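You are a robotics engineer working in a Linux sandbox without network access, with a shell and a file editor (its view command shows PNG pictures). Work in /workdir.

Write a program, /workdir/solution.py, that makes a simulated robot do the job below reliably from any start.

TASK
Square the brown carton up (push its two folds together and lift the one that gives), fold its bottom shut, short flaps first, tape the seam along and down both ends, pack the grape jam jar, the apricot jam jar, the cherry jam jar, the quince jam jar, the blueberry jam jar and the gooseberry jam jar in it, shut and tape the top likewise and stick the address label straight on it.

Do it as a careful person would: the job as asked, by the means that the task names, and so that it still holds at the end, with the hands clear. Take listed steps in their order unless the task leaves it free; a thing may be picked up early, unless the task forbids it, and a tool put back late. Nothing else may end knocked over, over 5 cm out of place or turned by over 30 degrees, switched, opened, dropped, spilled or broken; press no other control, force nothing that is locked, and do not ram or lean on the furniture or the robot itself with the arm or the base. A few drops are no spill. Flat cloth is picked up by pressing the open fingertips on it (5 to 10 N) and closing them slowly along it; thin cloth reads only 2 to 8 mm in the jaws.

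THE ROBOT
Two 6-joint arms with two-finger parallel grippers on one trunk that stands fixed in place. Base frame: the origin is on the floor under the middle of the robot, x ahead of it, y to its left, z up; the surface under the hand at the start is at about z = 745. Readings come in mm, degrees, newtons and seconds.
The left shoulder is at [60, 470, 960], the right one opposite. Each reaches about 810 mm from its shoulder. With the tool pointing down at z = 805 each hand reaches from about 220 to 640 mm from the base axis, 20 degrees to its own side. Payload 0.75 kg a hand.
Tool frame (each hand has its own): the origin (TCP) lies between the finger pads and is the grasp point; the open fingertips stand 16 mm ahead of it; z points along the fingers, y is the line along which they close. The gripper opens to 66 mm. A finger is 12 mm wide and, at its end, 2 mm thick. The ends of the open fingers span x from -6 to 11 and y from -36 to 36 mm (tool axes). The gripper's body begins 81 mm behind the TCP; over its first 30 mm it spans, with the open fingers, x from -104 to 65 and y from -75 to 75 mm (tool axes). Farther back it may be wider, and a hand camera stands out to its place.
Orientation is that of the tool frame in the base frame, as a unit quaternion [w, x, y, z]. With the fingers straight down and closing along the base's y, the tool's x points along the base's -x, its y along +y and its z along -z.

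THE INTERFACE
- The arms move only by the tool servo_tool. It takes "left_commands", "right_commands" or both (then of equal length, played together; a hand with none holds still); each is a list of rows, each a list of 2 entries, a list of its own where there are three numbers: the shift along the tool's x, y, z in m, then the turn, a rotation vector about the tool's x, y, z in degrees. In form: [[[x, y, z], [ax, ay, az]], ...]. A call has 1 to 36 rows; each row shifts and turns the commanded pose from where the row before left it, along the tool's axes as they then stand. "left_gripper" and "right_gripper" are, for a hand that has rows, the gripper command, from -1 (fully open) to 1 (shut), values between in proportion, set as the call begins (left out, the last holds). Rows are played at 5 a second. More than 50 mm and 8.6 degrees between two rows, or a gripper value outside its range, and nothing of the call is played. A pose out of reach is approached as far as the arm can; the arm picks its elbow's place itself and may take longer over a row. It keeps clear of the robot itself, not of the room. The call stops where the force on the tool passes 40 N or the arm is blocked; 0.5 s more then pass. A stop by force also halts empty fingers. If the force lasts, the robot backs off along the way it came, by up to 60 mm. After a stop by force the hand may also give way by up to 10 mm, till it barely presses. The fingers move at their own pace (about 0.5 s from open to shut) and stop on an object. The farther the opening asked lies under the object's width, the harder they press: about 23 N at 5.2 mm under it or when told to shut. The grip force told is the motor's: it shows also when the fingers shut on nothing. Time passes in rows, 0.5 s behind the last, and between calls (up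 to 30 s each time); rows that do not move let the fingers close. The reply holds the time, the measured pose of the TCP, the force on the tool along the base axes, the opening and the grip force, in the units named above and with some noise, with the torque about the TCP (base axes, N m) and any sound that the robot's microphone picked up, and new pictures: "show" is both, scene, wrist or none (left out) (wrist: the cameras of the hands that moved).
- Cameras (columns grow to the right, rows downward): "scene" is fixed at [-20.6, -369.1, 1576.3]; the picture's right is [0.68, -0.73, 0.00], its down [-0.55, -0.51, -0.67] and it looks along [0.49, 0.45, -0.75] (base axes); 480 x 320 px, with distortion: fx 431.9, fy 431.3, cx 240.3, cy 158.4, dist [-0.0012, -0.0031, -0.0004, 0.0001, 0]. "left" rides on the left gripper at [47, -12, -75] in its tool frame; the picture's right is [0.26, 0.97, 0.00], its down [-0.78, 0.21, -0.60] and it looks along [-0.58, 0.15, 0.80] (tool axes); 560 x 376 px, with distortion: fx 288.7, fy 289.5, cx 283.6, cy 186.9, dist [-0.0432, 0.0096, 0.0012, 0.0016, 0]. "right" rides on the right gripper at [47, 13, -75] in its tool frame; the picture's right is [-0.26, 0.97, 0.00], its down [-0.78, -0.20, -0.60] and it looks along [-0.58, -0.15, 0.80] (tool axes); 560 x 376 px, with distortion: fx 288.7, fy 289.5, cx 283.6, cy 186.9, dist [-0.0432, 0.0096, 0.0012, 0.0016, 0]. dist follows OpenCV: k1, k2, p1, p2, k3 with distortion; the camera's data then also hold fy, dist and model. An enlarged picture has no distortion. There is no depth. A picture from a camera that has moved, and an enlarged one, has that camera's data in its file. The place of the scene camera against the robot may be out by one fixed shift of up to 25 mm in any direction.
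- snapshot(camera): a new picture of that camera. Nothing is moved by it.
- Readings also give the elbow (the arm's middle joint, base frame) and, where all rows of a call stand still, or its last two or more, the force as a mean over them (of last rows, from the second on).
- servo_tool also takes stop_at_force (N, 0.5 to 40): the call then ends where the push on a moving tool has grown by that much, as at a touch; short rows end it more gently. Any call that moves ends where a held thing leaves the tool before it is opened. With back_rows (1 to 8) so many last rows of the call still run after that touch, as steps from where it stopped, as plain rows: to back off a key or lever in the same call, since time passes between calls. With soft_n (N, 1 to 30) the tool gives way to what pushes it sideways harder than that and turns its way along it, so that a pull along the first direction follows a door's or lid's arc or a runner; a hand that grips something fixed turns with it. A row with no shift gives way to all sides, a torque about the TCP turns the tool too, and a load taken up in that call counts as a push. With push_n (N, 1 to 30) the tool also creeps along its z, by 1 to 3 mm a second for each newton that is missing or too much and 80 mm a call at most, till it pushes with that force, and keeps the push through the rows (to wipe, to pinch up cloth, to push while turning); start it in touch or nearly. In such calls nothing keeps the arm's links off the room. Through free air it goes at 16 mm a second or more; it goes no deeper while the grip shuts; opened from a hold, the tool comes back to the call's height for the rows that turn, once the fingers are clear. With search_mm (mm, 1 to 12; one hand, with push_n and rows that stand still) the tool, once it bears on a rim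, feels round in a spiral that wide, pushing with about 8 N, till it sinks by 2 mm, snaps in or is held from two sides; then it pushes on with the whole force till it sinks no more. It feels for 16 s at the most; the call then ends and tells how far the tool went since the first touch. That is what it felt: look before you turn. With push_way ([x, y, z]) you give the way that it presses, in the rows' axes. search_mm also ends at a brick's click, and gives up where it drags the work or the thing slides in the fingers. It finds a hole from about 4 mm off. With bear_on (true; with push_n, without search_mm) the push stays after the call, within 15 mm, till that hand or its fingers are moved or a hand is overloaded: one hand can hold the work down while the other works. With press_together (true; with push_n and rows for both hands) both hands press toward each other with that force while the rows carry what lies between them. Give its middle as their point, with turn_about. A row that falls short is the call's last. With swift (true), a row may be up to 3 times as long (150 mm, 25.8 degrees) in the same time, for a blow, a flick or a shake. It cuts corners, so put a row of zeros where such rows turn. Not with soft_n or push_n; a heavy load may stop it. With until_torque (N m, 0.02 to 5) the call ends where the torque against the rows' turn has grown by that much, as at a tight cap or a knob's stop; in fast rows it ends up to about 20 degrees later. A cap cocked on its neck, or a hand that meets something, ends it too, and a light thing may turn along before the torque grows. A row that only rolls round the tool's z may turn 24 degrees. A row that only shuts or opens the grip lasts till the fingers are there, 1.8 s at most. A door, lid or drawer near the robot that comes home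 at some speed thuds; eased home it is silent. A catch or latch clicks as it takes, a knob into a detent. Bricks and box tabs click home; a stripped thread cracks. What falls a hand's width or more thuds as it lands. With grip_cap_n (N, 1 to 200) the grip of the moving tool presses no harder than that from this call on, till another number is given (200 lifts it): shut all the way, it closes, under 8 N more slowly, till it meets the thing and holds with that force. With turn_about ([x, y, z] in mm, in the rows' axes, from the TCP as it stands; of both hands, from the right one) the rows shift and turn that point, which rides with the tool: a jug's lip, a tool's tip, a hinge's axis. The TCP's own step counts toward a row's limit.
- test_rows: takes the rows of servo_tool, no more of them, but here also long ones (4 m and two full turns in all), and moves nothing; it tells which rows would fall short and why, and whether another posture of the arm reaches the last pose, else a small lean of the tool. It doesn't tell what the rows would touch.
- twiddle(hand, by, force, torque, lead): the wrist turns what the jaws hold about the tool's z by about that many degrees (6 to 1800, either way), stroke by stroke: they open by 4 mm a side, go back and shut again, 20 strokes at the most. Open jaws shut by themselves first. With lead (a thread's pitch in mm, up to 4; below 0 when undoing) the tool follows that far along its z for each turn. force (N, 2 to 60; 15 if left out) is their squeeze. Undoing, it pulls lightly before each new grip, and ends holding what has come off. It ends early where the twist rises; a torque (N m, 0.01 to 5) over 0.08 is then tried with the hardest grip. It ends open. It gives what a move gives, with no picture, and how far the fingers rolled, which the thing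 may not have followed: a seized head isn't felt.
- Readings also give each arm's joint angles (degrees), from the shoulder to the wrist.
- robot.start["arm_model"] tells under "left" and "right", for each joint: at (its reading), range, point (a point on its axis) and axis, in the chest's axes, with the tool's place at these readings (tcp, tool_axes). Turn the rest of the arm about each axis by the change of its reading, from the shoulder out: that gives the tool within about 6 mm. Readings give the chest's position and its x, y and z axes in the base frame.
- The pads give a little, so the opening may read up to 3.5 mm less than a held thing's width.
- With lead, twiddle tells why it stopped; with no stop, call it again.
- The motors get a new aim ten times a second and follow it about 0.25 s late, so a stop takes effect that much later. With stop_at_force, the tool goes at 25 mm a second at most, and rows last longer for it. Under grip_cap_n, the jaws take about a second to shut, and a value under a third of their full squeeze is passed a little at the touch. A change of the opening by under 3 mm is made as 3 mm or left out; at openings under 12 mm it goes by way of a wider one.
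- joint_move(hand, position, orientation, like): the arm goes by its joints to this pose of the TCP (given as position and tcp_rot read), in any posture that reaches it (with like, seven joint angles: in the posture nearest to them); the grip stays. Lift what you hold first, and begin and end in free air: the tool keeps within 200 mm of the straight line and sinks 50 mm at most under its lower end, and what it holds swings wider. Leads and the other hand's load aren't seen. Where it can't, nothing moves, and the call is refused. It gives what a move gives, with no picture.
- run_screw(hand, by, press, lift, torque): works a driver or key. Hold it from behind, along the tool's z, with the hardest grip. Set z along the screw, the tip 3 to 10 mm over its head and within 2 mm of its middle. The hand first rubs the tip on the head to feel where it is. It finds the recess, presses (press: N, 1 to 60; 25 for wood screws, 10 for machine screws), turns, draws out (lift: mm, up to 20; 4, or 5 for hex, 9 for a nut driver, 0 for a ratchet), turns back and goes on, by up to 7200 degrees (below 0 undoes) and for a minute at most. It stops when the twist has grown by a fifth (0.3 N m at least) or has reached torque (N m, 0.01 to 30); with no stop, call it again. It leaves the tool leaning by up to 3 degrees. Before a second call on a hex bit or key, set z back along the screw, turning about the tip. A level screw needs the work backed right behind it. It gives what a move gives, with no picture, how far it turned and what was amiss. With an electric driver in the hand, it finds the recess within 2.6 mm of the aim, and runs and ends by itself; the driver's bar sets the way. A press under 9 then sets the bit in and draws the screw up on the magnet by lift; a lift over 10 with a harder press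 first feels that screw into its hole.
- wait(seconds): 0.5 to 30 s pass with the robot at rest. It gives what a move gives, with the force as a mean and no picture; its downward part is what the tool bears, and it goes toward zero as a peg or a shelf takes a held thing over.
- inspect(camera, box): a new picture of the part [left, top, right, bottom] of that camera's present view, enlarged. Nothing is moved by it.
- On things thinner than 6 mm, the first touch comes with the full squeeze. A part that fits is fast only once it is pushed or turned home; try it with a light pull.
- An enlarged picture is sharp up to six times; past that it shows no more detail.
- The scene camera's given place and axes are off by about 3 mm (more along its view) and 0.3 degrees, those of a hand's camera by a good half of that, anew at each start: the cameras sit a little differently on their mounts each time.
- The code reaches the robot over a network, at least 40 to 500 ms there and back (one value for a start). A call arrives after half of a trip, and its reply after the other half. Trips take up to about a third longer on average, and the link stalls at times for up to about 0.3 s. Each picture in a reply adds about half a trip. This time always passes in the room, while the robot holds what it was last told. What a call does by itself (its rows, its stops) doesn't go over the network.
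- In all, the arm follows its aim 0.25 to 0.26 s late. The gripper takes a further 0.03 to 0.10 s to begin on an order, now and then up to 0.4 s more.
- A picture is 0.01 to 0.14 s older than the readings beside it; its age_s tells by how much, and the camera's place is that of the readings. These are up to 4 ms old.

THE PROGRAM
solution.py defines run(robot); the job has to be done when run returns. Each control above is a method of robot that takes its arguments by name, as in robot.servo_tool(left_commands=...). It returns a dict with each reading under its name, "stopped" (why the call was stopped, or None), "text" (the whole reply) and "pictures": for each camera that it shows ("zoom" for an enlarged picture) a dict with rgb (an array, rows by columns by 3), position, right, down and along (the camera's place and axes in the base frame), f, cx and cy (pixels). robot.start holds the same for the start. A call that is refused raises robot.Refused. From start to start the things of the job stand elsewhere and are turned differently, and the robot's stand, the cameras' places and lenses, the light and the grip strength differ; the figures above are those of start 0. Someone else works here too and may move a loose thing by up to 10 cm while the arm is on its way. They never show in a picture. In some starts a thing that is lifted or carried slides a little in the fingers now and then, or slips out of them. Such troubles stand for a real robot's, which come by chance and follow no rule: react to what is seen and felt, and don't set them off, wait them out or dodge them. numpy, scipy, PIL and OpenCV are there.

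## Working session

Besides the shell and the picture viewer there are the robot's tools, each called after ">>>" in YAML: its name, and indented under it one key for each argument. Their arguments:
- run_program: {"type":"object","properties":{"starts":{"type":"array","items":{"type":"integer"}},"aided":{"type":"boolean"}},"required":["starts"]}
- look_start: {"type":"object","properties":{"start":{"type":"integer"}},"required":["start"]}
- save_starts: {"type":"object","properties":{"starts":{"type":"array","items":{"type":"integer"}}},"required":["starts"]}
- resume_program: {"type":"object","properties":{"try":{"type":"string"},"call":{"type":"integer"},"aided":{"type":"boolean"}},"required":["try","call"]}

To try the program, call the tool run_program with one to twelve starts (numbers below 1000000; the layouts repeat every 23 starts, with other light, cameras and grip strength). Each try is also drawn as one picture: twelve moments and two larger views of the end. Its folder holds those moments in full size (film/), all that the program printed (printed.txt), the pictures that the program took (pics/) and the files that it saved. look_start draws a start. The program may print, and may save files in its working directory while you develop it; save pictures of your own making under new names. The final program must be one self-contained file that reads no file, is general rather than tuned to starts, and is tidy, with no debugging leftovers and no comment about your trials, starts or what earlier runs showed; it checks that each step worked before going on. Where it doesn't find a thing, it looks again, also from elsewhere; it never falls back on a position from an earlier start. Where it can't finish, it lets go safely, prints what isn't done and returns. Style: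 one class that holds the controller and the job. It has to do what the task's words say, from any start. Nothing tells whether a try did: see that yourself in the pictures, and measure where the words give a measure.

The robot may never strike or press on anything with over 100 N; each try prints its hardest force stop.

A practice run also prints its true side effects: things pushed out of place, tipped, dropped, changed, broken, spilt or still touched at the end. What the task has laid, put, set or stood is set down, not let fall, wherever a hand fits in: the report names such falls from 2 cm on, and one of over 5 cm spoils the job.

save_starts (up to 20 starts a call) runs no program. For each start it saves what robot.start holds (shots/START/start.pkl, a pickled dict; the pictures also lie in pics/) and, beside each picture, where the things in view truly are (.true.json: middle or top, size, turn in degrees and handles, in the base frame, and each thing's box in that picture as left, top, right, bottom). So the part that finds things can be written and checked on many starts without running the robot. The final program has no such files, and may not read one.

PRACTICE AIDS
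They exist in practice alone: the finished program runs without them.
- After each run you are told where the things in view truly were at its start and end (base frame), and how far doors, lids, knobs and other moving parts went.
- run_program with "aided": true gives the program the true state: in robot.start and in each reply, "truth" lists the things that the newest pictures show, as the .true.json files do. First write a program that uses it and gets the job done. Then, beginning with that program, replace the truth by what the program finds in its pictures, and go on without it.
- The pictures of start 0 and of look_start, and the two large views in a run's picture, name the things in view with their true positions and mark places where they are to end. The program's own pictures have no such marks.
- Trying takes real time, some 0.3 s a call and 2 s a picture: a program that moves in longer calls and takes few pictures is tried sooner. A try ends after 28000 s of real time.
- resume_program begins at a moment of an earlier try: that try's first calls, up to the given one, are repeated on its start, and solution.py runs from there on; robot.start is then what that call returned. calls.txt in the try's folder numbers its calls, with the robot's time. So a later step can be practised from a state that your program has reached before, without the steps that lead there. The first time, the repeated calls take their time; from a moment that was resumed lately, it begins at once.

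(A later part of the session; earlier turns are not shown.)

```bash
cd /workdir && sed -n 1,305p p5_job.py
```

```text
    # ------------------------------------------------------------------ setting the carton up

    def site(self, points, x, y, enough=40):
        """How good the best place near this one is, where the points that belong to it keep clear of everything, and it."""
        places = [(x + dx, y + dy) for dx in range(-10, 21, 5) for dy in range(-120, 36, 5)]
        return max((min(gaps(points(place), self.fixed()).min(), enough) - 0.2 * np.linalg.norm(place - vec(x, y)), place)
                   for place in places)

    def at_work(self, state):
        """The carton upright where both hands have room to work on it, and the right arm can run the gun along it."""
        def placed(place):
            return changed(state, place, WORK_YAW + place[1] / 10, 0)

        def points(place):
            return np.r_[outline(placed(place)), skin([block((-135, -32, 0), (140, 32, 60), *carton_pose(placed(place)))])]

        return placed(self.site(points, 335, 10, 14)[1])

    def opening(self, state):
        """The side from which a hand hooks the flat in this state, its poses and the pinning hand's, and how well they suit."""
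        def planned(side):
            hooks, pins = HANDS[::side]
            hook, hook_room = self.choose(hooks, partial(hooking, side), product((-35, -15), (45, 55, 65)),
                                          [(state, 0, 10), (state, 0), (state, 40), (state, 90)])
            if min(hook_room, room) < -10:
                return side, None, None, min(hook_room, room) - 20
            pin, pin_room = self.choose(pins, partial(pinning, side, state),
                                        product((47, 44, 41, 37), (0, -10, 10, -20, 20, -30, 30, 45), (1, -1)),
                                        [(145, 30), (140, 0), (104, 0)], self.fixed() + [rising], 0)
            return side, hook, pin, min(room, hook_room, pin_room)

        room = 2 * gaps(outline(state), self.fixed()).min()
        rising = block((-170, -112, 70), (170, 112, 140), ground(state)[0], rot(EZ, state[2]))
        return max(map(planned, (1, -1)), key=lambda found: found[-1])

    def lay_out(self):
        """Slide the flat to where both hands can work on it, its folds near and far."""
        def score(state):
            value = self.opening(state)[-1]
            return min(value, self.standing_up(changed(state, skew=39), upright)[1]) if value > -15 else value

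        upright = self.standing(39)
        places = [changed(self.box, vec(x, y) + 170 * heading(yaw)[:2], yaw)
                  for x, y, yaw in product((198, 212), range(-95, 96, 10), range(-15, 16, 5))]
        places.sort(key=lambda state: abs(abs(state[1]) - 55) + 3 * abs(state[2] - 4 * np.sign(state[1]))
                    + abs(state[0] - 368) + 0.3 * abs(state[1] - self.box[1]))
        goal, value = best(places, score, enough=8)
        for slides in range(7):
            self.note("GOAL", goal[:3], round(value))
            room = score(self.box) if abs(wrap(self.box[2])) < 20 else -99
            if room > min(3, value - 3) - 1.5 * slides:
                return
            if not self.slide(goal):
                if room > -8:
                    return
                places = [state for state in places if abs(state - goal).max() > 12]
                goal, value = best(places, score, enough=8)
        raise RuntimeError("the flat carton won't slide into place")

    def way_to_slide(self, goal):
        """Search for a way to slide the flat to the goal; gives the first grip on it and the states that it passes."""
        start, cell = self.box, vec(14, 14, 8)
        target = np.r_[goal[:2] - start[:2], wrap(goal[2] - start[2])] / cell
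        grips = [(facing, left, right) for facing in (0, 90, 180, 270) for left in range(-70, 136, 34)
                 for right in (left, left - 34, left + 34) if max(abs(left), abs(right)) < (136 if facing % 180 else 75)]

        def state(node):
            return start + np.r_[cell * node, np.zeros(10)]

        @cache
        def free(node):
            return gaps(outline(state(node)), self.fixed()).min()

        @cache
        def fits(node, hand, facing, along):
            return best((-1, 1), lambda roll: self.suits(hand, [squeezing(hand, facing, along, roll, state(node), 6)])[0])[1]

        def room(node, grip):
            if free(node) < min(3, free((0, 0, 0))) or sin(state(node)[2] + grip[0]) < 0.1:
                return -99
            return min(max(free(node), 0), *[fits(node, hand, grip[0], along) for hand, along in zip(HANDS, grip[1:])])

        queue, seen = [(0, 0, (((0, 0, 0), grip),)) for grip in grips], set()
        while queue and len(seen) < 30000:
            _, cost, way = heappop(queue)
            node, grip = way[-1]
            if way[-1] in seen or seen.add(way[-1]) or room(node, grip) < -4:
                continue
            if abs(node - target).max() <= 0.5:
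                leg = [state(node) for node, _ in takewhile(lambda part: part[1] == way[0][1], way)]
                self.note("WAY", len(seen), round(cost), [(state(n)[:3].round().tolist(), g) for (n, g), (_, h) in zip(way, way[1:] + ((0, 0),)) if g != h])
                return way[0][1], leg[1:] + [goal] * (len(leg) == len(way))
            cost += max(0, 8 - room(node, grip)) / 3 + abs(grip[1] - grip[2]) / 200
            moves = [(tuple(a + b for a, b in zip(node, by)), grip, np.linalg.norm(by))
                     for by in product((-1, 0, 1), repeat=3)]
            for near, other, length in moves + [(node, other, 6) for other in grips if node != (0, 0, 0)]:
                heappush(queue, (cost + length + 3 * np.linalg.norm(near - target), cost + length, (*way, (near, other))))
        return None, []

    def slide(self, goal):
        """Squeeze the flat between both hands, and slide it as far toward the goal as one grip allows, if any does."""
        start, (grip, path) = self.box, self.way_to_slide(goal)
        for count in range(len(path), 0, -1):
            path = path[:count]
            found = [self.choose(hand, partial(squeezing, hand, grip[0], along), [(-1,), (1,)],
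                                 [(state, 6) for state in (start, *path)]) for hand, along in zip(HANDS, grip[1:])]
            if min(value for _, value in found) > -6:
                break
        else:
            return False
        hands = {hand: maker for hand, (maker, _) in zip(HANDS, found)}
        self.go_both(hands, [(start, 10, 40), (path[-1],)])
        self.confirm()

        def squeeze(state, force):
            return {hand: SIDE[hand] * force * heading(state[2] + grip[0]) for hand in HANDS}

        self.move_both(hands, (start, 9, 12), (start, 9), grip=66, step=8)
        self.move_both(hands, (start, -2), step=2, pushes=squeeze(start, 7))
        self.move_both(hands, *[(state, -2) for state in path], step=8, pushes=squeeze(path[-1], 7))
        self.move_both(hands, (path[-1], 8), step=3, pushes=squeeze(start, 0))
        self.move_both(hands, (path[-1], 15, 50))
        self.find_carton(path[-1], start)
        return True

    def open_up(self):
        """Pin the flat's lower side down, push the far fold against the pin and lift it."""
        self.lay_out()
        flat, (_, u, v) = self.box, ground(self.box)
        side, hooking_at, pin = self.opening(flat)[:3]
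        (hooks, pins), pull, hook = HANDS[::side], unit(u + 0.28 * side * v), partial(hooking_at, flat)
        self.go(pins, pin(145, 30), pin(104, 0))
        self.go(hooks, moved(hook(0, 10), 40 * EZ), hook(90))
        self.confirm()
        self.move(pins, pin(140, 8), grip=0)
        self.move(pins, pin(140, -7), step=2)
        level = self.lag(pins)[2] - 7
        self.note("table", round(level, 1))
        self.move(pins, pin(140, level + 5.5), pin(126, level + 5.5), step=2)
        self.settle(pins, 1)
        self.move(pins, pin(114, level + 5.5), pin(111, level + 3), pin(108, level - 1), step=2)
        self.note("landed", round(self.lag(pins)[2] - 1, 1))
        self.move(pins, pin(108, level + 2), push=-10 * EZ)
        hook = partial(hooking_at, self.confirm(hooks))
        self.move(hooks, moved(hook(0, 10), 12 * EZ), hook(0, 10), step=4, grip=66)
        self.move(hooks, hook(0), step=3, push=-4 * pull)
        self.move(hooks, hook(6), hook(12), step=4)
        self.note_state()
        self.move(pins, pin(104, level + 2), step=3, push=4 * side * v - 10 * EZ)
        self.play({hand: [self.aim(hand)] * 3 for hand in HANDS}, pushes={pins: 5 * pull - 25 * EZ, hooks: -10 * pull})
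        self.move(hooks, hook(18, 0, 136), hook(25, 0, 136), step=4)
        self.note_state()
        self.move(hooks, *[hook(angle, 3, 130) for angle in range(30, 91, 5)], step=12)
        self.note_state()
        self.move(hooks, *[hook(angle, 3, 130) for angle in range(85, 34, -5)], hook(35, 25), step=15, push=0 * EZ)
        self.move(pins, pin(104, level + 10), pin(145, 30), push=0 * EZ)
        self.find_carton(changed(flat, flat[:2] - 15 * u[:2], skew=39), flat)
        if self.box[4] < 20:
            raise RuntimeError("the carton stays flat")

    def standing(self, skew):
        """The tube upright with its folds left and right, where it has room to swing as it lands and to be squeezed."""
        def sited(line):
            tube, *squeezed = [carton(0, 0, line - diagonal(angle)[1], 0, angle) for angle in (skew, 90, 135)]
            points = outline(*squeezed, *[changed(tube, swing * ground(tube)[2][:2]) for swing in (-35, 0, 35)])
            value, place = self.site(lambda place: points + vec(*place, 0), 345, 40, 30)
            return value - 0.3 * abs(line - 90), changed(tube, place)

        return max(map(sited, (90, 80, 100, 72)), key=lambda found: found[0])[1]

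    def standing_up(self, lying, end):
        """The right hand's poses that stand the lying tube up, and how well they suit."""
        option, value = best(product((-65, -80), (0, -15, 15), (25, 35), (1, -1)),
                             lambda o: self.suits("right", carrying(lying, end, 90, 2, *o))[0])
        return option and carrying(lying, end, 90, 2, *option), value

    def pinch(self, hand):
        if not 0.8 < self.grip(hand, 0) < 9:
            raise RuntimeError("the jaws missed the flap")

    def carry(self, hand, poses, end):
        """Take the carton by a flap and set it down in another state."""
        if not poses:
            raise RuntimeError(f"the {hand} hand can't reach the flap")
        self.go(hand, *poses)
        self.confirm()
        self.move(hand, poses[1], step=15, grip=66)
        self.pinch(hand)
        self.way_back[hand] = partial(self.retrace, hand, poses[1:-1])
        self.move(hand, *poses[2:-2])
        self.release(hand)
        self.move(hand, poses[-2], step=3)
        self.shift(hand, max(0, self.lag(hand)[2] - 5) * EZ)
        self.note_state()
        self.grip(hand, 30)
        self.move(hand, poses[-1])
        self.find_carton(end, self.box)

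    def turn_to(self, place, yaw):
        """Lift the upright carton a little by a long flap, and set it down at this place and yaw, or halfway there."""
        start = self.box
        turns = sorted((wrap(yaw - start[2]), wrap(yaw + 180 - start[2])), key=abs)
        options = [(hand, changed(start, place, start[2] + share * turn), 35, flap, along, lean, 0, roll)
                   for share in (1, 0.5) for turn in turns if abs(turn) < 125 for lean in (0, 15, -15)
                   for along in (0, -40, 40) for hand in HANDS for flap in (2, 0) for roll in (1, -1)]
        (hand, *option), _ = best(options, lambda o: self.suits(o[0], carrying(start, *o[1:]))[0], 6)
        self.note("TURN", hand, option[0][:3], option[1:], round(_))
        self.carry(hand, carrying(start, *option), option[0])

    def square_up(self):
        """Squeeze the two folds toward each other, farther each time, until the tube springs back square.

        Half-open jaws centre the folds; a sharp fold would jam deep in them, so it is pushed with narrow ones.
        """
        def room(hand):
            poses = [cradling(hand, self.box, *key) for key in ((self.box[4], 70), (self.box[4],), (150,))]
            return self.suits(hand, poses)[0]

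        farthest = 142
        for _ in range(8):
            tube, skew = self.box, self.box[4]
            if skew > 85:
                return
            if abs(fold_line(tube) - 90) > 25 or min(map(room, HANDS)) < -5:
                upright = self.standing(skew)
                self.turn_to(upright[:2], upright[2])
                continue
            hands = {hand: partial(cradling, hand, tube) for hand in HANDS}
            width, end = (26, farthest) if skew > 57 else (np.interp(skew, (28, 52), (8, 15)), 108)
            self.go_both(hands, [(skew, 70), (skew,), (150,)])
            self.confirm()
            self.move_both(hands, (skew, 10), grip=60, step=15)
            self.move_both(hands, (skew, 7), grip=26)
            self.move_both(hands, (skew, 9, width), step=5)
            self.move_both(hands, (skew, 9, width), grip=width)
            self.move_both(hands, (skew, 0, width), step=4)
            self.move_both(hands, *[(angle, -4, width) for angle in np.linspace(skew, end, 12)], step=10)
            self.note_state()
            self.call("wait", seconds=6)
            self.move_both(hands, *[(angle, 0, width) for angle in np.linspace(end, skew, 8)], (skew, 30), step=10)
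            sprung = 65 if end < farthest else 90
            self.find_carton(changed(tube, yaw=tube[2] + diagonal(skew)[1] - diagonal(sprung)[1], skew=sprung), tube)
            farthest += 5 * (skew > 57)
        raise RuntimeError("the carton won't stay square")

    def clasp(self, hands, path, steps):
        """Take the carton between both hands by its end walls, and let it go again; the path's keys are for `tipping`."""
        self.go_both(hands, path)
        self.confirm()
        legs = [(path[1:2], 12, 0), (path[2:3], 2, 7), *[(path[a:b], step, 7) for a, b, step in steps],
                (path[-2:-1], 1, 0), (path[-1:], 12, 0)]
        for keys, step, force in legs:
            self.move_both(hands, *keys, step=step, grip=66,
                           pushes={hand: -SIDE[hand] * force * heading(keys[0][1]) for hand in HANDS})
            self.note_state()

    def shove(self, place, yaw):
        """Slide the upright carton between both hands to this place and yaw, or part of the way."""
        M = self.upright()[0] + 10 * EZ
        way = np.r_[place - M[:2], 0, wrap(yaw - self.box[2])]

        def keys(share, swing):
            points = [(M + t * way[:3], self.box[2] + t * way[3], swing) for t in np.linspace(0, share, 5)]
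            (start, *first), (end, *last) = points[0], points[-1]
            return [(start + 40 * EZ, *first, 35), (start, *first, 8), *[(*point, 0) for point in points],
                    (end, *last, 5), (end + 40 * EZ, *last, 35)]

        def planned(*option):
            return {hand: self.choose(hand, partial(tipping, hand), [(1,), (-1,)], keys(*option)) for hand in HANDS}

        option, value = best(product((1, 0.5), (0, -20, 20, -40, 40)),
                             lambda option: min(found[1] for found in planned(*option).values()), 3)
        self.note("SHOVE", way, option, round(value))
        if value < -8:
            raise RuntimeError("the hands have no room round the carton")
        self.clasp({hand: found[0] for hand, found in planned(*option).items()}, keys(*option), [(3, 7, 5)])
        self.find_carton(changed(self.box, M[:2] + option[0] * way[:2], self.box[2] + option[0] * way[3]), self.box)

    def centre(self, loaded=False, slack=1.7):
        """Bring the upright carton to where both hands and the tape gun have room."""
        for _ in range(3):
            goal, light = self.at_work(self.box), not loaded and max(self.box[5], self.box[7]) < 15
            off = max(np.linalg.norm(self.box[:2] - goal[:2]) / 11, abs(wrap(2 * (self.box[2] - goal[2]))) / 4)
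            if off < slack:
                return
            (self.turn_to if light else self.shove)(goal[:2], goal[2])

    def set_up(self):
        """From whatever state the flat carton has got to, make it a square tube that stands on its flaps."""
        if self.box[4] < 20:
            self.open_up()
        if self.box[3] > 45:
            upright = self.standing(self.box[4])
            poses, value = self.standing_up(self.box, upright)
            self.note("STAND", upright[:3], round(value))
            self.carry("right", poses if value > -8 else None, upright)
        if self.box[3] > 45:
            raise RuntimeError("the carton doesn't stand")
        self.square_up()
        self.centre(slack=1)

    # ------------------------------------------------------------------ flaps

    def upright(self):
```

```bash
cd /workdir && cat p1_geo.py
```

```text
"""Set up a flat carton, pack six jam jars in it, tape it shut and label it."""
from contextlib import suppress
from functools import cache, partial
from heapq import heappop, heappush
from itertools import product, takewhile

import cv2
import numpy as np
from scipy.spatial.transform import Rotation

HANDS = ("left", "right")
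SIDE = {"left": -1, "right": 1}
EX, EY, EZ = np.eye(3)
TABLE = 745.0

# The arm: its six joints leave out the third reading, which never moves.
LIMITS = np.array([[-175, 175], [-104, 70], [2, 178], [-175, 175], [-105, 126], [-175, 175.0]])
PEDESTAL, UPPER_ARM, FOREARM, HAND, ELBOW_BEND = 127.0, 305.94, 300.0, 199.7, 11.31
FRICTION = np.array([0.245, 0.19, 0.41, 0.09, 0.09, 0.26])
FRICTION_OF_LOAD = np.array([0, 0.37, 0, 0, 0, 0])
SOFTNESS = np.array([0.65, 0.169, 0.144, 0.58, 0.412, 0.93])
LEVERS = np.array([8, 8, 6, 3, 3.5, 0.8])
TIP = np.array([3, 0, 16.0])
NO_LOAD = 0.0, np.zeros(3), np.zeros((0, 3))

# The carton: half its inner length and width, its board, and its flaps (long, short).
LONG, SHORT, BOARD = 100.0, 70.0, 3.5
HINGE, FLAP = (48.5, 44.5), (70.0, 71.0)
OPEN, SPRUNG, SHUT = (0, 0, 0, 0), (52, 85, 52, 85), (90, 90, 90, 90)
WORK_YAW = -36.5
CARTON_SPREAD = np.array([15, 15, 8, 0, 10, 12, 12, 12, 12, 2, 2, 2, 2])
FLAT_SPREAD = CARTON_SPREAD * (np.arange(13) < 3)

# The jars in the order of packing, and where they go in the carton.
JARS = ("grape", "apricot", "cherry", "quince", "blueberry", "gooseberry")
SLOTS = ((1, -1), (-1, -1), (1, 1), (-1, 1), (0, -1), (0, 1))
JAR_RADIUS, JAR_HEIGHT, LID_LEVEL = 25.0, 57.0, TABLE + 67

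# The tape gun in its own frame: from the middle of the handle, x toward the roller and z along the roll's axis.
ROLL, ROLLER = np.array([129, 25.5, 0.0]), np.array([234.5, -34, 0.0])
GRASP = np.array([48, -7, 34.0])
GUN_LEVEL, GUN_MASS, GUN_CENTRE = TABLE + 29, 0.62, np.array([109, 28, 0.0])
# The outline of the roller's way round the carton: along the seam, above it, and the gun's tilt.
TAPE_WAY = ((135, 50, -19), (130, -35, -18), (118, -35, -13), (116, -10, -13), (109, 16, -19), (-40, 12, -25),
            (-108, 12, -45), (-131, -4, -51), (-127, -14, -55), (-121, -40, -55), (-114, -42, -36), (-145, 30, -30),
            (0, 55, -25))

LABEL_LENGTH, LABEL_WIDTH, LABEL_LEVEL = 114.0, 76.0, TABLE + 75

# Colours, as log ratios of red to green and green to blue: the table's, and for others their angle in that plane,
# how far it may be off and their least depth.
WOOD = np.array([0.33, 0.38])
HUES = {"grape": (-52, 40, 0.1), "apricot": (65, 18, 0.45), "cherry": (7, 28, 0.2), "quince": (86, 18, 0.3),
        "blueberry": (-116, 35, 0.15), "gooseberry": (120, 30, 0.2), "red": (7, 30, 0.2)}


# ---------------------------------------------------------------------- vectors and poses

def vec(*a):
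    return np.array(a, float)


def unit(v):
    return np.asarray(v, float) / np.linalg.norm(v)


def rot(axis, degrees=1.0):
    return cv2.Rodrigues(np.asarray(axis, float) * np.radians(degrees))[0]


def rotvec(R):
    return Rotation.from_matrix(R).as_rotvec(degrees=True)


def cos(degrees):
    return np.cos(np.radians(degrees))


def sin(degrees):
    return np.sin(np.radians(degrees))


def wrap(degrees):
    return (degrees + 180) % 360 - 180


def heading(yaw):
    return vec(cos(yaw), sin(yaw), 0)


def yaw_of(way):
    return np.degrees(np.arctan2(way[1], way[0]))


def slant(toward, lean):
    """The way down, leaning by so many degrees toward a level way."""
    return toward * sin(lean) - EZ * cos(lean)


def frame(z, x=None, y=None):
    """Axes with the given z, and x or y as near as may be to the one given."""
    z = unit(z)
    if x is None:
        x = np.cross(y, z)
    x = unit(x - z * (z @ x))
    return np.c_[x, np.cross(z, x), z]


def down(yaw=0.0, pitch=0.0, roll=0.0):
    """Tool axes with the fingers down; a negative pitch leans them toward the yaw's way."""
    return rot(EZ, yaw) @ rot(EY, pitch) @ rot(EX, roll) @ np.diag([-1.0, 1, -1])


def tips_at(point, R):
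    """The pose that has the middle of the fingertips at the point."""
    return point - R @ TIP, R


def moved(pose, by):
    return pose[0] + by, pose[1]


def backed(pose, distance):
    return moved(pose, -distance * pose[1][:, 2])


def fork(point, way, lean, side, roll, width):
    """The rear finger's pad at the point, to push along a level way; the hand leans back, and aside by `side`."""
    R = rot(way, side) @ frame(slant(way, lean), x=roll * np.cross(way, EZ))
    across = R[:, 1] * np.sign(R[:, 1] @ way)
    return tips_at(point + across * width / 2 + 6 * abs(sin(side)) * EZ, R)


def claw(point, way, aside, rise, roll):
    """One open finger's pad at the point, facing along the way and upward; the hand comes in from aside."""
    face = (way * cos(12) - aside * sin(12)) * cos(22) + EZ * sin(22)
    level = unit(np.cross(EZ, face))
    level *= np.sign(level @ aside)
    upward = np.cross(face, level)
    back = level * cos(rise) + upward * np.sign(upward[2]) * sin(rise)
    R = frame(-back * cos(5) - face * sin(5), y=roll * (face * cos(5) - back * sin(5)))
    return tips_at(point + R @ vec(-6 * np.sign(R[:, 0] @ way), 33 * roll, 0), R)


def looking(hand, target, yaw, rise, distance):
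    """The pose from which the hand's camera sees the target between the open fingers."""
    way, camera = slant(heading(yaw), 90 - rise), vec(47, 12.5 * SIDE[hand], -75)
    R = frame(way, y=heading(yaw + 90)) @ frame(6 * EZ - camera, y=EY).T
    return target - distance * way - R @ camera, R


def line(start, waypoints, step=30.0, turn=6.0, about=TIP):
    """Poses along straight legs, on which the tool point `about` moves evenly."""
    (p0, R0), poses = start, []
    for p, R in waypoints:
        v, a, b = rotvec(R0.T @ R), p0 + R0 @ about, p + R @ about
        n = int(np.ceil(max(1, np.linalg.norm(p - p0) / step, np.linalg.norm(v) / turn)))
        for t in np.arange(1, n + 1) / n:
            Rt = R0 @ rot(v, t)
            poses.append((a + (b - a) * t - Rt @ about, Rt))
        p0, R0 = p, R
    return poses


def best(options, score, enough=10.0):
    """The first option that scores enough, else the best one, with its score."""
    top = None, -9999.0
    for option in options:
        value = score(option)
        if value >= enough:
            return option, value
        if value > top[1] + 0.3:
            top = option, value
    return top


# ---------------------------------------------------------------------- the arms

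def arm_at(hand, tilt=(0, 0)):
    """An arm's side, shoulder and base axes, with its pedestal tilted about x and y."""
    axes = rot((*tilt, 0))
    return SIDE[hand], vec(60, -470 * SIDE[hand], 960 - PEDESTAL) + PEDESTAL * axes[:, 2], axes


AS_READ = {hand: arm_at(hand) for hand in HANDS}


def chain(arm, q):
    """Elbow, wrist, tool axes and joint axes at these joint angles."""
    s, shoulder, base = arm
    R1 = base @ rot(EZ, s * q[0])
    R3 = R1 @ rot(EY, q[1] + q[2])
    R4 = R3 @ rot(EZ, s * q[3])
    R = R4 @ rot(EY, q[4]) @ rot(EZ, s * q[5])
    elbow = shoulder + R1 @ vec(sin(q[1] + ELBOW_BEND), 0, cos(q[1] + ELBOW_BEND)) * UPPER_ARM
    axes = np.array([s * R1[:, 2], R1[:, 1], R1[:, 1], s * R3[:, 2], R4[:, 1], s * R[:, 2]])
    return elbow, elbow + R3[:, 2] * FOREARM, R, axes


def fk(arm, q):
    _, wrist, R, _ = chain(arm, q)
    return wrist + R[:, 2] * HAND, R


def ik(arm, pose, near=None, flip=0):
    """Joint angles for a pose: those nearest to `near`, else with the given wrist flip; None if out of reach."""
    (s, shoulder, base), (p, R) = arm, pose
    w = (p - R[:, 2] * HAND - shoulder) @ base
    d = np.linalg.norm(w)
    if not 60 < d < UPPER_ARM + FOREARM - 1:
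        return None
    lift = np.degrees(np.arccos((UPPER_ARM**2 + d * d - FOREARM**2) / (2 * UPPER_ARM * d)))
    bend = np.degrees(np.arccos((UPPER_ARM**2 + FOREARM**2 - d * d) / (2 * UPPER_ARM * FOREARM)))
    q1, q2, q3 = yaw_of(w), np.degrees(np.arccos(w[2] / d)) - lift - ELBOW_BEND, 180 - bend + ELBOW_BEND
    M = (base @ rot(EZ, q1) @ rot(EY, q2 + q3)).T @ R
    q4, q5, q6 = yaw_of(M[:, 2]), np.degrees(np.arccos(np.clip(M[2, 2], -1, 1))), yaw_of((-M[2, 0], M[2, 1]))
    both = [vec(s * q1, q2, q3, s * q4, q5, s * q6),
            vec(s * q1, q2, q3, s * wrap(q4 + 180), -q5, s * wrap(q6 + 180))]
    if near is None:
        return both[flip]
    return min((near + wrap(q - near) for q in both), key=lambda q: abs(q - near).sum())


def follow(arm, poses, q):
    """Joint angles along the poses, going on from q; None if one is out of reach."""
    angles = []
    for pose in poses:
        q = None if q is None else ik(arm, pose, q)
        if q is None:
            return None
        angles.append(q)
    return np.array(angles)


def margin(q):
    """Degrees left to the nearest joint limit."""
    return -999.0 if q is None else min((q - LIMITS[:, 0]).min(), (LIMITS[:, 1] - q).min())


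def comfort(angles):
    """How far a run of joint angles keeps from the limits, a straight wrist and a straight elbow."""
    if angles is None:
        return -999.0
    return 2 * min(margin(angles) - 6, (angles[:, 4] * np.sign(angles[0, 4])).min() - 10, angles[:, 2].min() - 28)


def sag(arm, q, load, push):
    """Degrees by which each joint gives way to gravity and to the tool's push.

    The load is a mass and its place in the tool; the push is a force in the base frame and its place in the tool.
    """
    elbow, wrist, R, axes = chain(arm, q)
    shoulder, weight = arm[1], -9.81 * EZ
    forces = [((shoulder + elbow) / 2, 0.55 * weight), ((elbow + wrist) / 2, 0.78 * weight),
              (wrist + R @ vec(-9, 0, 95), 0.87 * weight), (wrist + R @ (load[1] + HAND * EZ), load[0] * weight),
              (wrist + R @ (push[3:] + HAND * EZ), -push[:3])]
    places, forces = np.array(forces).transpose(1, 0, 2)
    pivots = zip([shoulder] * 2 + [elbow] + [wrist] * 3, (0, 0, 1, 2, 2, 2), axes)
    return SOFTNESS * [np.cross(places[k:] - pivot, forces[k:]).sum(0) @ axis for pivot, k, axis in pivots] / 1000


# ---------------------------------------------------------------------- shapes and distances

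def block(low, high, place=(0, 0, 0), axes=np.eye(3)):
    """A box from corner to corner in the given frame, as its middle, axes and half sizes."""
    low, high = vec(*low), vec(*high)
    return place + axes @ (low + high) / 2, axes, abs(high - low) / 2


def skin(blocks, spacing=20.0):
    """Points all over the faces of the blocks."""
    points = []
    for middle, axes, half in blocks:
        grid = np.stack(np.meshgrid(*[np.linspace(-1, 1, 2 + int(2 * h / spacing)) for h in half]), -1).reshape(-1, 3)
        points.append(middle + (grid[abs(grid).max(1) == 1] * half) @ axes.T)
    return np.concatenate(points)


def gaps(points, blocks):
    """Each point's distance from the nearest block; negative inside one."""
    out = np.full(len(points), 99.0)
    centre, radius = (points.max(0) + points.min(0)) / 2, np.linalg.norm(np.ptp(points, axis=0)) / 2
    for middle, axes, half in blocks:
        if (abs((centre - middle) @ axes) - half).max() < radius + 40:
            d = abs((points - middle) @ axes) - half
            out = np.minimum(out, np.sqrt((np.maximum(d, 0) ** 2).sum(1)) + np.minimum(d.max(1), 0))
    return out


# The gripper's body in the tool frame: rail, hand camera, depth camera and motor.
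BODY = [block((-22, -75, -108), (22, 75, -81)), block((20, -28, -104), (65, 28, -76)),
        block((-104, -23, -147), (-40, 23, -103)), block((-42, -32, -200), (28, 32, -108))]
BODY_SKIN = skin(BODY, 24)
PLATFORM = block((-300, -700, 774), (184, 700, 845))
TABLE_TOP = block((0, -900, TABLE - 99), (999, 900, TABLE))
GUN = [block((-65, -11, -15), (70, 11, 15)), block((70, -30, -29), (180, 78, 29)),
       block((150, -47, -29), (246, 0, 29))]


def bulk(name, x):
    """Blocks round the named thing, given its place and its yaw (of a jar: the height of its lid)."""
    place, axes = vec(*x[:2], TABLE), rot(EZ, x[2])
    if name in JARS:
        return [block((-23, -23, 0), (23, 23, x[2] - TABLE), place)]
    return {"tape gun": [(place + axes @ middle + (GUN_LEVEL - TABLE) * EZ, axes, half) for middle, _, half in GUN],
            "label": [block((-33, -60, 0), (85, 60, 75), place, axes), block((-57, -38, 50), (57, 38, 75), place, axes)],
            "board": [block((-135, -90, -30), (135, 90, 10), place, axes)],
            "leaflet": [block((0, -210, 0), (20, 210, 282), place, axes @ rot(EY, 20))]}[name]


def finger_skin(width):
    """Points on the edges of both tapered fingers, from their tips back."""
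    t = np.linspace(0, 90, 10)
    x, inner, outer = np.minimum(6 + 0.33 * t, 30), 0.09 * t, np.minimum(2 + 0.42 * t, 24)
    return np.stack([np.c_[TIP[0] + a * x, b * (width / 2 + y), TIP[2] - t]
                     for a in (-1, 1) for b in (-1, 1) for y in (inner, outer)], 1).reshape(-1, 3)


def clearance(arm, q, blocks, width=66.0):
    """The distance of hand and forearm from the blocks; only the fingers may come down to the table."""
    elbow, wrist, R, _ = chain(arm, q)
    hand = wrist + (np.r_[BODY_SKIN, finger_skin(width)] + HAND * EZ) @ R.T
    return min(gaps(hand, blocks).min(), gaps(np.linspace(wrist, elbow, 9), blocks).min() - 42,
               hand[:len(BODY_SKIN), 2].min() - TABLE)


def arm_blocks(arm, q):
    elbow, wrist, R, _ = chain(arm, q)
    p = wrist + HAND * R[:, 2]
    return [(p + R @ middle, R, half) for middle, _, half in BODY] + [
        block((-20, -45, -81), (20, 45, -20), p, R),
        block((-40, -40, -30), (40, 40, FOREARM), wrist, frame(elbow - wrist, x=EZ + 0.01))]


# ---------------------------------------------------------------------- the carton

def carton(x, y, yaw, roll=0, skew=90, upper=OPEN, lower=OPEN):
    """A carton's state. Its own z runs from the lower to the upper flaps; `skew` is 90 when it is square.

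    The flaps are given by how far they are folded in, on the walls at its -y, +x, +y and -x.
    """
    return vec(x, y, yaw, roll, skew, *upper, *lower)


def carton_corners(state):
    side = vec(cos(state[4]), sin(state[4]), 0)
    return [a * LONG * EX + b * SHORT * side for a, b in ((-1, -1), (1, -1), (1, 1), (-1, 1))]


def own_plates(state):
    """The four walls and the eight flaps as blocks, in the carton's own frame."""
    corners, walls, flaps = carton_corners(state), [], [[], []]
    for k in range(4):
        a, b = corners[k], corners[(k + 1) % 4]
        half, hinge = (LONG, SHORT)[k % 2], HINGE[k % 2]
        along = (b - a) / (2 * half)
        axes = np.array([[along[0], -along[1], 0], [along[1], along[0], 0], [0, 0, 1]])
        middle = (a + b) / 2 - BOARD / 2 * axes[:, 1]
        walls.append((middle, axes, vec(half, BOARD / 2, hinge)))
        for end, sign in enumerate((1, -1)):
            turned = axes @ rot(EX, -sign * state[5 + 4 * end + k])
            flaps[end].append((middle + sign * (hinge * EZ + FLAP[k % 2] / 2 * turned[:, 2]), turned,
                               vec(half - 2, BOARD / 2, FLAP[k % 2] / 2)))
    return walls + flaps[0] + flaps[1]


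def carton_pose(state, own=None):
    """The carton's middle and axes as it rests on the table."""
    K = rot(EZ, state[2]) @ rot(EX, state[3])
    lowest = min(K[2] @ middle - abs(K[2] @ axes) @ half for middle, axes, half in own or own_plates(state))
    return vec(state[0], state[1], TABLE - lowest), K


def plates(state):
    own = own_plates(state)
    M, K = carton_pose(state, own)
    return [(M + K @ middle, K @ axes, half) for middle, axes, half in own]


def hinge_of(M, way, long):
    """The middle of the upper hinge whose flap folds along the way."""
    return M - ((SHORT if long else LONG) + BOARD / 2) * way + HINGE[not long] * EZ


def on_flap(M, way, long, angle, radius):
    """A point on the outside of that flap, folded in by the angle."""
    return hinge_of(M, way, long) + rot(np.cross(EZ, way), angle) @ (radius * EZ - BOARD / 2 * way)


def pinching(state, flap, angle, radius, along, lean, roll):
    """The jaws on an upper flap of the upright carton, from above and leaning along the flap."""
    middle, axes, half = plates(state)[flap]
    way, edge = axes[:, 1], -axes[:, 0]
    turn = rot(edge, angle)
    return tips_at(middle + half[2] * EZ + turn @ (radius * EZ + along * edge),
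                   turn @ frame(slant(edge, lean), y=roll * way))


def changed(state, place=None, yaw=None, roll=None, skew=None, upper=None):
    new = state.copy()
    for part, value in ((slice(2), place), (2, yaw), (3, roll), (4, skew), (slice(5, 9), upper)):
        if value is not None:
            new[part] = value
    return new


def is_shut(state, lower=False):
    return state[5 + 4 * lower:9 + 4 * lower].min() > 72


def plainest(state):
    """The same carton, told so that a lying open one has a skew under 90, and a flat one has no bent flaps."""
    x, y, yaw, roll, skew = state[:5]
    if roll > 45 and skew > 100 and not is_shut(state, lower=True):
        return plainest(carton(x, y, wrap(yaw + 180), roll, 180 - skew, state[[9, 12, 11, 10]], state[[5, 8, 7, 6]]))
    return carton(x, y, yaw, roll, np.clip(skew, 1.5, 15)) if skew < 15 else state


def postures(state):
    """The ways in which the carton may have come to rest, were it let fall or knocked over."""
    x, y, yaw = state[:3]
    if not is_shut(state) and not is_shut(state, lower=True):
        return [carton(x, y, yaw, *posture) for posture in ((90, 2), (90, 40), (90, 85), (0, 40), (0, 90), (0, 140))]
    return [carton(x, y, yaw, upper=upper, lower=lower) for upper, lower in ((SHUT, OPEN), (OPEN, SHUT), (SHUT, SHUT))] + [
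        carton(x, y, yaw, 90, lower=SHUT)]


def outline(*states):
    return np.concatenate([skin(plates(state), 40) for state in states])


def ground(state):
    """The point of the table under the carton's middle, and the level ways along and across the carton."""
    return vec(state[0], state[1], TABLE), heading(state[2]), heading(state[2] + 90)


def diagonal(skew):
    """The length of the diagonal between the two folds, and its angle from the long walls."""
    half = LONG * EX + SHORT * heading(skew)
    return 2 * np.linalg.norm(half), yaw_of(half)


# ---------------------------------------------------------------------- how the hands meet the carton

def squeezing(hand, turn, along, roll, state, gap=0, up=0):
    """Both open fingers against the edge of the flat that faces this way from its length."""
    middle, out, edge = ground(changed(state, yaw=state[2] + turn))
    half = LONG + SHORT + 2 if turn % 180 == 0 else HINGE[0] + FLAP[0]
    out = out * -SIDE[hand]
    return tips_at(middle + along * edge + (half + gap + 6) * out + (up + 1) * EZ, frame(slant(-out, 8), x=roll * out))


def pinning(side, state, lean, turn, roll, across, height):
    """The shut fingers, aslant, on the ledge by which the flat's lower flap juts out on the right (side 1) or left."""
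    middle, u, v = ground(state)
    v = side * v
    way = rot(EZ, side * turn) @ v
    R = frame(slant(way, lean), x=roll * np.cross(way, EZ))
    return tips_at(middle - 80 * u - (across + 1 + 6 * abs(sin(turn))) * v + (height + 1.4) * EZ, R)


def hooking(side, aside, rise, state, angle, beyond=0, radius=2 * SHORT):
    """One finger behind the flat's far fold, which has risen by the angle."""
    middle, u, v = ground(state)
    point = middle + (LONG - SHORT + beyond + radius * cos(angle)) * u + side * aside * v + radius * sin(angle) * EZ
    return claw(point, -u, side * v, rise, side)


def fold_line(state):
    """The yaw of the line through the standing tube's two folds, from right to left."""
    return (state[2] + diagonal(state[4])[1]) % 180


def cradling(hand, state, skew, gap=0, width=26):
    """The half-open jaws round a fold of the standing tube, as it is squeezed from this state to that skew."""
    length, angle = diagonal(skew)
    out = -SIDE[hand] * heading(fold_line(state) - angle + skew / 2)
    point = vec(*state[:2], TABLE + 138) - SIDE[hand] * (length / 2 + gap) * heading(fold_line(state))
    R = frame(slant(-out, 60), x=-EZ)
    depth = (width / 2 * cos(skew / 2) - BOARD) / sin(skew / 2)
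    return tips_at(point - depth * out + 6 * R[:, 0] * np.sign(R[:, 0] @ out), R)


def carrying(start, end, lift, flap, along, turn, pitch, roll):
    """Poses that take an upper long flap in the jaws, lift the carton by it and set it down in another state.

    The jaws bend the flap outward: by the pitch as they take it, and then by as much as the carton's weight does.
    """
    own, outward = own_plates(start), (flap - 1) * EY
    point = own[flap][0] + vec(along, 0, HINGE[0] + 14)

    def holding(share, bend):
        (M, K), bent = carton_pose(start + (end - start) * share, own), rot(np.cross(EZ, outward), bend)
        return tips_at(M + K @ point, K @ bent @ frame(rot(EY, turn) @ -EZ, y=roll * EY))

    taking, down_again = holding(0, pitch), moved(holding(1, 8), 3 * EZ + 10 * rot(EZ, end[2]) @ outward)
    held = [moved(holding(share, 10), lift * EZ) for share in np.linspace(max(pitch - 10, 0) / 90, 1, 10)]
    landing = moved(down_again, 14 * EZ - 14 * rot(EZ, end[2]) @ outward)
    return [moved(taking, 75 * carton_pose(start, own)[1][:, 2]), taking, *held, landing, down_again, backed(down_again, 80)]


def folding(M, way, long, width, along, lean, side, roll, angle, radius, out=0):
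    """A finger's pad on the outside of a flap."""
    point = on_flap(M, way, long, angle, radius) + along * np.cross(EZ, way) - out * way
    return fork(point, way, lean, side, roll, width)


def creeping(M, way, along, side, roll, angle, radius, out=0, lean=None):
    """The shut fingers on the outside of a long flap, with the hand far over to one end of it."""
    edge = np.cross(EZ, way)
    lean = np.interp(angle, (0, 90), (28, 10)) if lean is None else lean
    point = on_flap(M, way, True, angle, radius) + along * edge - out * way + 6 * sin(side) * EZ
    return tips_at(point, rot(edge, -lean) @ frame(slant(edge, side), y=roll * way))


def tipping(hand, roll, point, yaw, swing, gap):
    """A finger's pad on an end wall, level with the point."""
    way = -SIDE[hand] * heading(yaw)
    R = rot(heading(yaw), -swing) @ frame(slant(way, 30), x=roll * heading(yaw + 90))
    return tips_at(point - (LONG + BOARD + gap) * way + 33 * R[:, 1] * np.sign(R[:, 1] @ way), R)


def gun_axes(u, tilt):
    """The gun's axes as it runs against the way u, roller down; a negative tilt has the roller trail."""
    x, z = slant(-u, tilt), np.cross(u, EZ)
    return np.c_[x, np.cross(z, x), z]
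```

```bash
cd /workdir && cat p3_ctl.py
```

```text
class Packer:
    """The controller of both arms, the camera work and the job.

    Whatever goes wrong in a step raises RuntimeError; the step is then tried anew from a fresh look.
    """

    def __init__(self, robot):
        self.robot, self.last = robot, robot.start
        self.arm = dict(AS_READ)
        self.errors = {hand: np.zeros(14) for hand in HANDS}
        self.load = {hand: NO_LOAD for hand in HANDS}
        self.command, self.q, self.slack, self.push = {}, {}, {}, {}
        self.things = {"unseen": [block((0, -900, 0), (900, 900, TABLE + 110)),
                                  block((0, -320, 0), (20, 320, 400), vec(590, 0, TABLE), rot(EY, 20))]}
        self.tint = {hand: np.zeros(2) for hand in HANDS}
        self.places, self.doubts, self.way_back = {}, {}, {}
        self.box, self.gun_home, self.seat, self.steepest, self.swerve = None, None, GRASP, -13, 0
        self.heard, self.strips, self.undone = "", [0, 0], []
        for hand in HANDS:
            self.resync(hand)

    # ------------------------------------------------------------------ arm control

    def call(self, tool, **arguments):
        reply = getattr(self.robot, tool)(**arguments)
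        if "left_position" in reply:
            self.last = reply
        self.heard += str(reply.get("heard", ""))
        return reply

    def read_pose(self, hand):
        w, x, y, z = self.last[hand + "_tcp_rot"]
        return vec(*self.last[hand + "_position"]), Rotation.from_quat([x, y, z, w]).as_matrix()

    def read_joints(self, hand):
        q = np.delete(vec(*self.last[hand + "_joint angles"]), 2)
        exact = ik(AS_READ[hand], self.read_pose(hand), q)
        return q if exact is None or abs(exact - q).max() > 1 else exact

    def measured(self, hand):
        """Where the tool truly is."""
        return fk(self.arm[hand], self.read_joints(hand) + self.errors[hand][:6])

    def aim(self, hand):
        """Where the tool was last meant to be."""
        return fk(self.arm[hand], self.q[hand])

    def lag(self, hand, spot=TIP):
        """How far a point of the tool is from where it was meant to be."""
        (p, R), (p0, R0) = self.measured(hand), self.aim(hand)
        return p + R @ spot - p0 - R0 @ spot

    def resync(self, hand):
        """Take the present pose as the commanded one, as the robot does after a stop."""
        self.command[hand] = self.read_pose(hand)
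        self.q[hand] = self.read_joints(hand) + self.errors[hand][:6]
        self.slack[hand], self.push[hand] = np.zeros(6), np.r_[0, 0, 0, TIP]

    def release(self, hand):
        """Note that the hand holds nothing any more."""
        self.load[hand] = NO_LOAD
        self.way_back.pop(hand, None)

    def motor_pose(self, hand):
        """The pose to command so that the soft joints come to their aim against gravity, friction and the push."""
        give = sag(self.arm[hand], self.q[hand], self.load[hand], self.push[hand])
        drag = (FRICTION + FRICTION_OF_LOAD * abs(give)) * self.slack[hand]
        return fk(AS_READ[hand], self.q[hand] - give + drag - self.errors[hand][:6])

    def check(self, reply, hands):
        short = [hand for hand in hands if f"{hand} hand out of reach" in reply["text"]]
        for hand in HANDS if reply["stopped"] else short:
            self.resync(hand)
        for hand in hands:
            if f"({hand} hand): the held thing left" in (reply["stopped"] or ""):
                self.release(hand)
        if reply["stopped"] or short:
            raise RuntimeError(reply["stopped"] or f"the {short[0]} hand fell short")

    def play(self, paths, grips=None, pushes=None, **options):
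        """Move the hands through their lists of poses together, and let them come to rest.

        On the way each hand's push goes over to the one given: a force and, if not the fingertips, its place.
        """
        count, plans = max(len(poses) for poses in paths.values()), {}
        for hand, poses in paths.items():
            angles = follow(self.arm[hand], poses, self.q[hand])
            if angles is None or margin(angles - self.errors[hand][:6]) < 1.5:
                raise RuntimeError(f"the {hand} hand can't reach its place")
            angles = [self.q[hand], *angles] + [angles[-1]] * (count + 2 - len(poses))
            slack, old, plans[hand] = self.slack[hand], self.push[hand], []
            new = np.r_[(pushes or {}).get(hand, old), TIP][:6]
            for k, (before, q) in enumerate(zip(angles, angles[1:])):
                slack = np.clip(slack + (q - before) / 0.15, -1, 1)
                plans[hand].append((q, slack, old + (new - old) * min(1, (k + 1) / count)))
            plans[hand].append((angles[-1], np.zeros(6), new))
        for first in range(0, count + 3, 36):
            arguments = dict(options)
            for hand, plan in plans.items():
                rows = arguments[hand + "_commands"] = []
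                for self.q[hand], self.slack[hand], self.push[hand] in plan[first:first + 36]:
                    (p0, R0), (p, R) = self.command[hand], self.motor_pose(hand)
                    share = 1 / max(1, np.linalg.norm(p - p0) / 49, np.linalg.norm(rotvec(R0.T @ R)) / 8.5)
                    shift, turn = share * (p - p0), share * rotvec(R0.T @ R)
                    rows.append([(shift @ R0 / 1000).tolist(), turn.tolist()])
                    self.command[hand] = p0 + shift, R0 @ rot(turn)
                if hand in (grips or {}):
                    arguments[hand + "_gripper"] = float(1 - np.clip(grips[hand], 0, 66) / 33)
            self.check(self.call("servo_tool", **arguments), paths)

    def move(self, hand, *waypoints, step=20.0, turn=6.0, about=TIP, grip=None, push=None, **options):
        poses = line(self.aim(hand), waypoints or [self.aim(hand)] * 2, step, turn, about)
        self.play({hand: poses}, None if grip is None else {hand: grip},
                  None if push is None else {hand: np.r_[push, about]}, **options)

    def move_both(self, makers, *keys, step=12.0, grip=None, pushes=None):
        """Both hands go in step through the poses that their makers give for the keys."""
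        paths = {hand: [self.aim(hand)] for hand in HANDS}
        for key in keys:
            legs = {hand: line(paths[hand][-1], [makers[hand](*key)], step) for hand in HANDS}
            count = max(len(leg) for leg in legs.values())
            for hand, leg in legs.items():
                (p0, R0), (p, R) = paths[hand][-1], leg[-1]
                paths[hand] += [tips_at((p0 + R0 @ TIP) * (1 - t) + (p + R @ TIP) * t, R0 @ rot(rotvec(R0.T @ R), t))
                                for t in np.arange(1, count + 1) / count]
        self.play({hand: poses[1:] for hand, poses in paths.items()},
                  None if grip is None else dict.fromkeys(HANDS, grip), pushes)

    def shift(self, hand, by, **options):
        self.move(hand, moved(self.aim(hand), by), **options)

    def grip(self, hand, width, **options):
        self.move(hand, grip=width, **options)
        return self.last[hand + "_gripper_width"]

    def settle(self, hand, within=1.2):
        """In free air, close up on the aim."""
        for _ in range(4):
            if np.linalg.norm(self.lag(hand)) < within:
                return
            error = self.q[hand] - self.read_joints(hand) - self.errors[hand][:6]
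            self.slack[hand] = np.sign(error) * (abs(error) * LEVERS > within / 4)
            self.play({hand: [self.aim(hand)]})

    def bear(self, hand, force, spot=TIP, most=12.0):
        """Press with the force, and tell how far from the aim the surface was met; the aim goes there."""
        way, total = unit(force), 0.0
        self.move(hand, push=force, about=spot)
        for _ in range(3):
            further = np.clip(total + self.lag(hand, spot) @ way, -most, most) - total
            if abs(further) < 1.5:
                break
            self.shift(hand, further * way, step=3)
            total += further
        return total * way

    def glide(self, hand, q):
        """Take a load gently to these joint angles, if the wrist needn't go straight on the way."""
        start = self.q[hand]
        if not self.load[hand][0] or min(start[4] * np.sign(q[4]), abs(q[4])) < 12:
            return False
        shares = (1 - cos(np.linspace(0, 180, 4 + int((abs(q - start) * LEVERS).max() / 13)))) / 2
        self.play({hand: [fk(self.arm[hand], start + share * (q - start)) for share in shares[1:]]})
        return True

    def swing(self, hand, q):
        """Go straight to these joint angles, by the joints."""
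        before = self.q[hand]
        self.q[hand], self.slack[hand], self.push[hand] = q, np.zeros(6), np.r_[0, 0, 0, TIP]
        position, axes = self.motor_pose(hand)
        x, y, z, w = Rotation.from_matrix(axes).as_quat().tolist()
        try:
            reply = self.call("joint_move", hand=hand, position=position.tolist(), orientation=[w, x, y, z],
                              like=np.insert(q - self.errors[hand][:6], 2, 0).tolist())
        except self.robot.Refused:
            self.q[hand] = before
            return False
        self.command[hand] = position, axes
        self.check(reply, [hand])
        if abs(self.read_joints(hand) + self.errors[hand][:6] - q).max() > 15:
            self.q[hand] = ik(self.arm[hand], self.aim(hand), self.read_joints(hand))
            raise RuntimeError(f"the {hand} arm came into another posture")
        return True

    # ------------------------------------------------------------------ planning

    def fixed(self, *but):
        """Blocks round everything on the table but the carton and the things named."""
        return [PLATFORM] + [b for name, blocks in self.things.items() if name not in but for b in blocks]

    def other_arm(self, hand):
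        other = HANDS[hand == "left"]
        return arm_blocks(self.arm[other], self.q[other])

    def around(self, hand):
        """Blocks round all that a hand has to keep clear of on its way."""
        return self.fixed() + self.other_arm(hand) + ([] if self.box is None else plates(self.box))

    def suits(self, hand, poses, blocks=None, width=66.0, q=None):
        """How well a path suits the arm (below 0: not at all), and its joint angles in the best posture."""
        arm = self.arm[hand]
        if any(ik(arm, pose) is None for pose in poses):
            return -999.0, None
        poses = line(poses[0], poses, 35, 12)
        firsts = [ik(arm, poses[0], flip=flip) for flip in (0, 1)] if q is None else [q]
        angles = max((follow(arm, poses, first) for first in firsts), key=comfort)
        value, blocks = comfort(angles), self.fixed() if blocks is None else blocks
        if value > -15 and blocks:
            value = min(value, min(clearance(arm, q, blocks, width) for q in angles) - 3)
        return value, angles

    def choose(self, hand, maker, options, keys, blocks=None, width=66.0):
        """The maker of poses bound to the option that suits the arm at the keys, and how well it does."""
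        def score(option):
            return self.suits(hand, [maker(*option, *key) for key in keys], blocks, width)[0]

        option, value = best(options, score)
        self.note("choose", hand, round(value), option)
        return partial(maker, *option or ()), value

    def plan(self, hand, *arguments, **options):
        maker, value = self.choose(hand, *arguments, **options)
        if value < -8:
            raise RuntimeError(f"the {hand} hand has no room")
        return maker

    def room(self, hand, q, blocks):
        """The distance of the arm and its load from the blocks."""
        room, points = clearance(self.arm[hand], q, blocks), self.load[hand][2]
        if len(points):
            p, R = fk(self.arm[hand], q)
            room = min(room, gaps(p + points @ R.T, blocks).min())
        return room

    def route(self, hand, goal, wide=30):
        """Joint angles by way of which the arm gets to the goal through free air, if it can with so wide a berth."""
        arm, start = self.arm[hand], self.q[hand]
        blocks = self.around(hand) + [TABLE_TOP]
        ends = [(q, self.room(hand, q, blocks)) for q in (start, goal)]

        def free(a, b):
            return all(self.room(hand, q, blocks) >= min(wide, *[room - 3 + abs(q - end).max() / 2 for end, room in ends])
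                       for q in np.linspace(a, b, 3 + int(abs(b - a).max() / 3))[1:-1])

        def exits(q):
            pose = fk(arm, q)
            ways = [ik(arm, moved(backed(pose, back), up * EZ), q)
                    for up, back in ((70, 0), (50, 50), (0, 80), (150, 0), (130, 80))]
            return [[]] + [[way] for way in ways if margin(way) > 6 and free(q, way)]

        if free(start, goal):
            return [goal]
        random = np.random.default_rng(0)
        pairs = sorted(product(exits(start), exits(goal)), key=lambda pair: len(pair[0] + pair[1]))
        for attempt in range(len(pairs) + 400):
            (out, back), between = pairs[attempt % len(pairs)], []
            if attempt >= len(pairs):
                share = random.random(6) if attempt % 2 else random.random()
                q = start + (goal - start) * share + random.normal([0, -15, -10, 0, 0, 0], [15, 15, 15, 20, 20, 20])
                if margin(q) < 8 or abs(q[4]) < 12 or q[2] < 30 or self.room(hand, q, blocks) < wide:
                    continue
                between = [q]
            legs = (out or [start]) + between + (back or [goal])
            if all(free(a, b) for a, b in zip(legs, legs[1:])):
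                return out + between + back + [goal]
        if wide > 6:
            return self.route(hand, goal, wide - 12)
        raise RuntimeError(f"the {hand} arm finds no free way")

    def go(self, hand, *poses):
        """Travel through free air to the first pose, in the posture that suits all of them best."""
        value, angles = self.suits(hand, poses, [])
        if value < -10:
            raise RuntimeError(f"the {hand} hand can't reach its place")
        legs = self.route(hand, angles[0])
        while legs:
            if self.glide(hand, legs[0]) or self.swing(hand, legs[0]):
                legs.pop(0)
            elif abs(legs[0] - self.q[hand]).max() > 8:
                legs.insert(0, (legs[0] + self.q[hand]) / 2)
            else:
                raise RuntimeError(f"the {hand} arm finds no free way")

    def go_both(self, makers, keys):
        for hand in HANDS:
            self.go(hand, *[makers[hand](*key) for key in keys])

    def park(self, hand):
        """Take the hand aside, to where its camera overlooks the middle of the table."""
        pose = looking(hand, vec(350, 0, TABLE + 80), 78 * SIDE[hand], 45, 520)
        if np.linalg.norm(self.aim(hand)[0] - pose[0]) > 20:
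            self.go(hand, pose)
        if self.last[hand + "_gripper_width"] < 60:
            self.grip(hand, 66)
```

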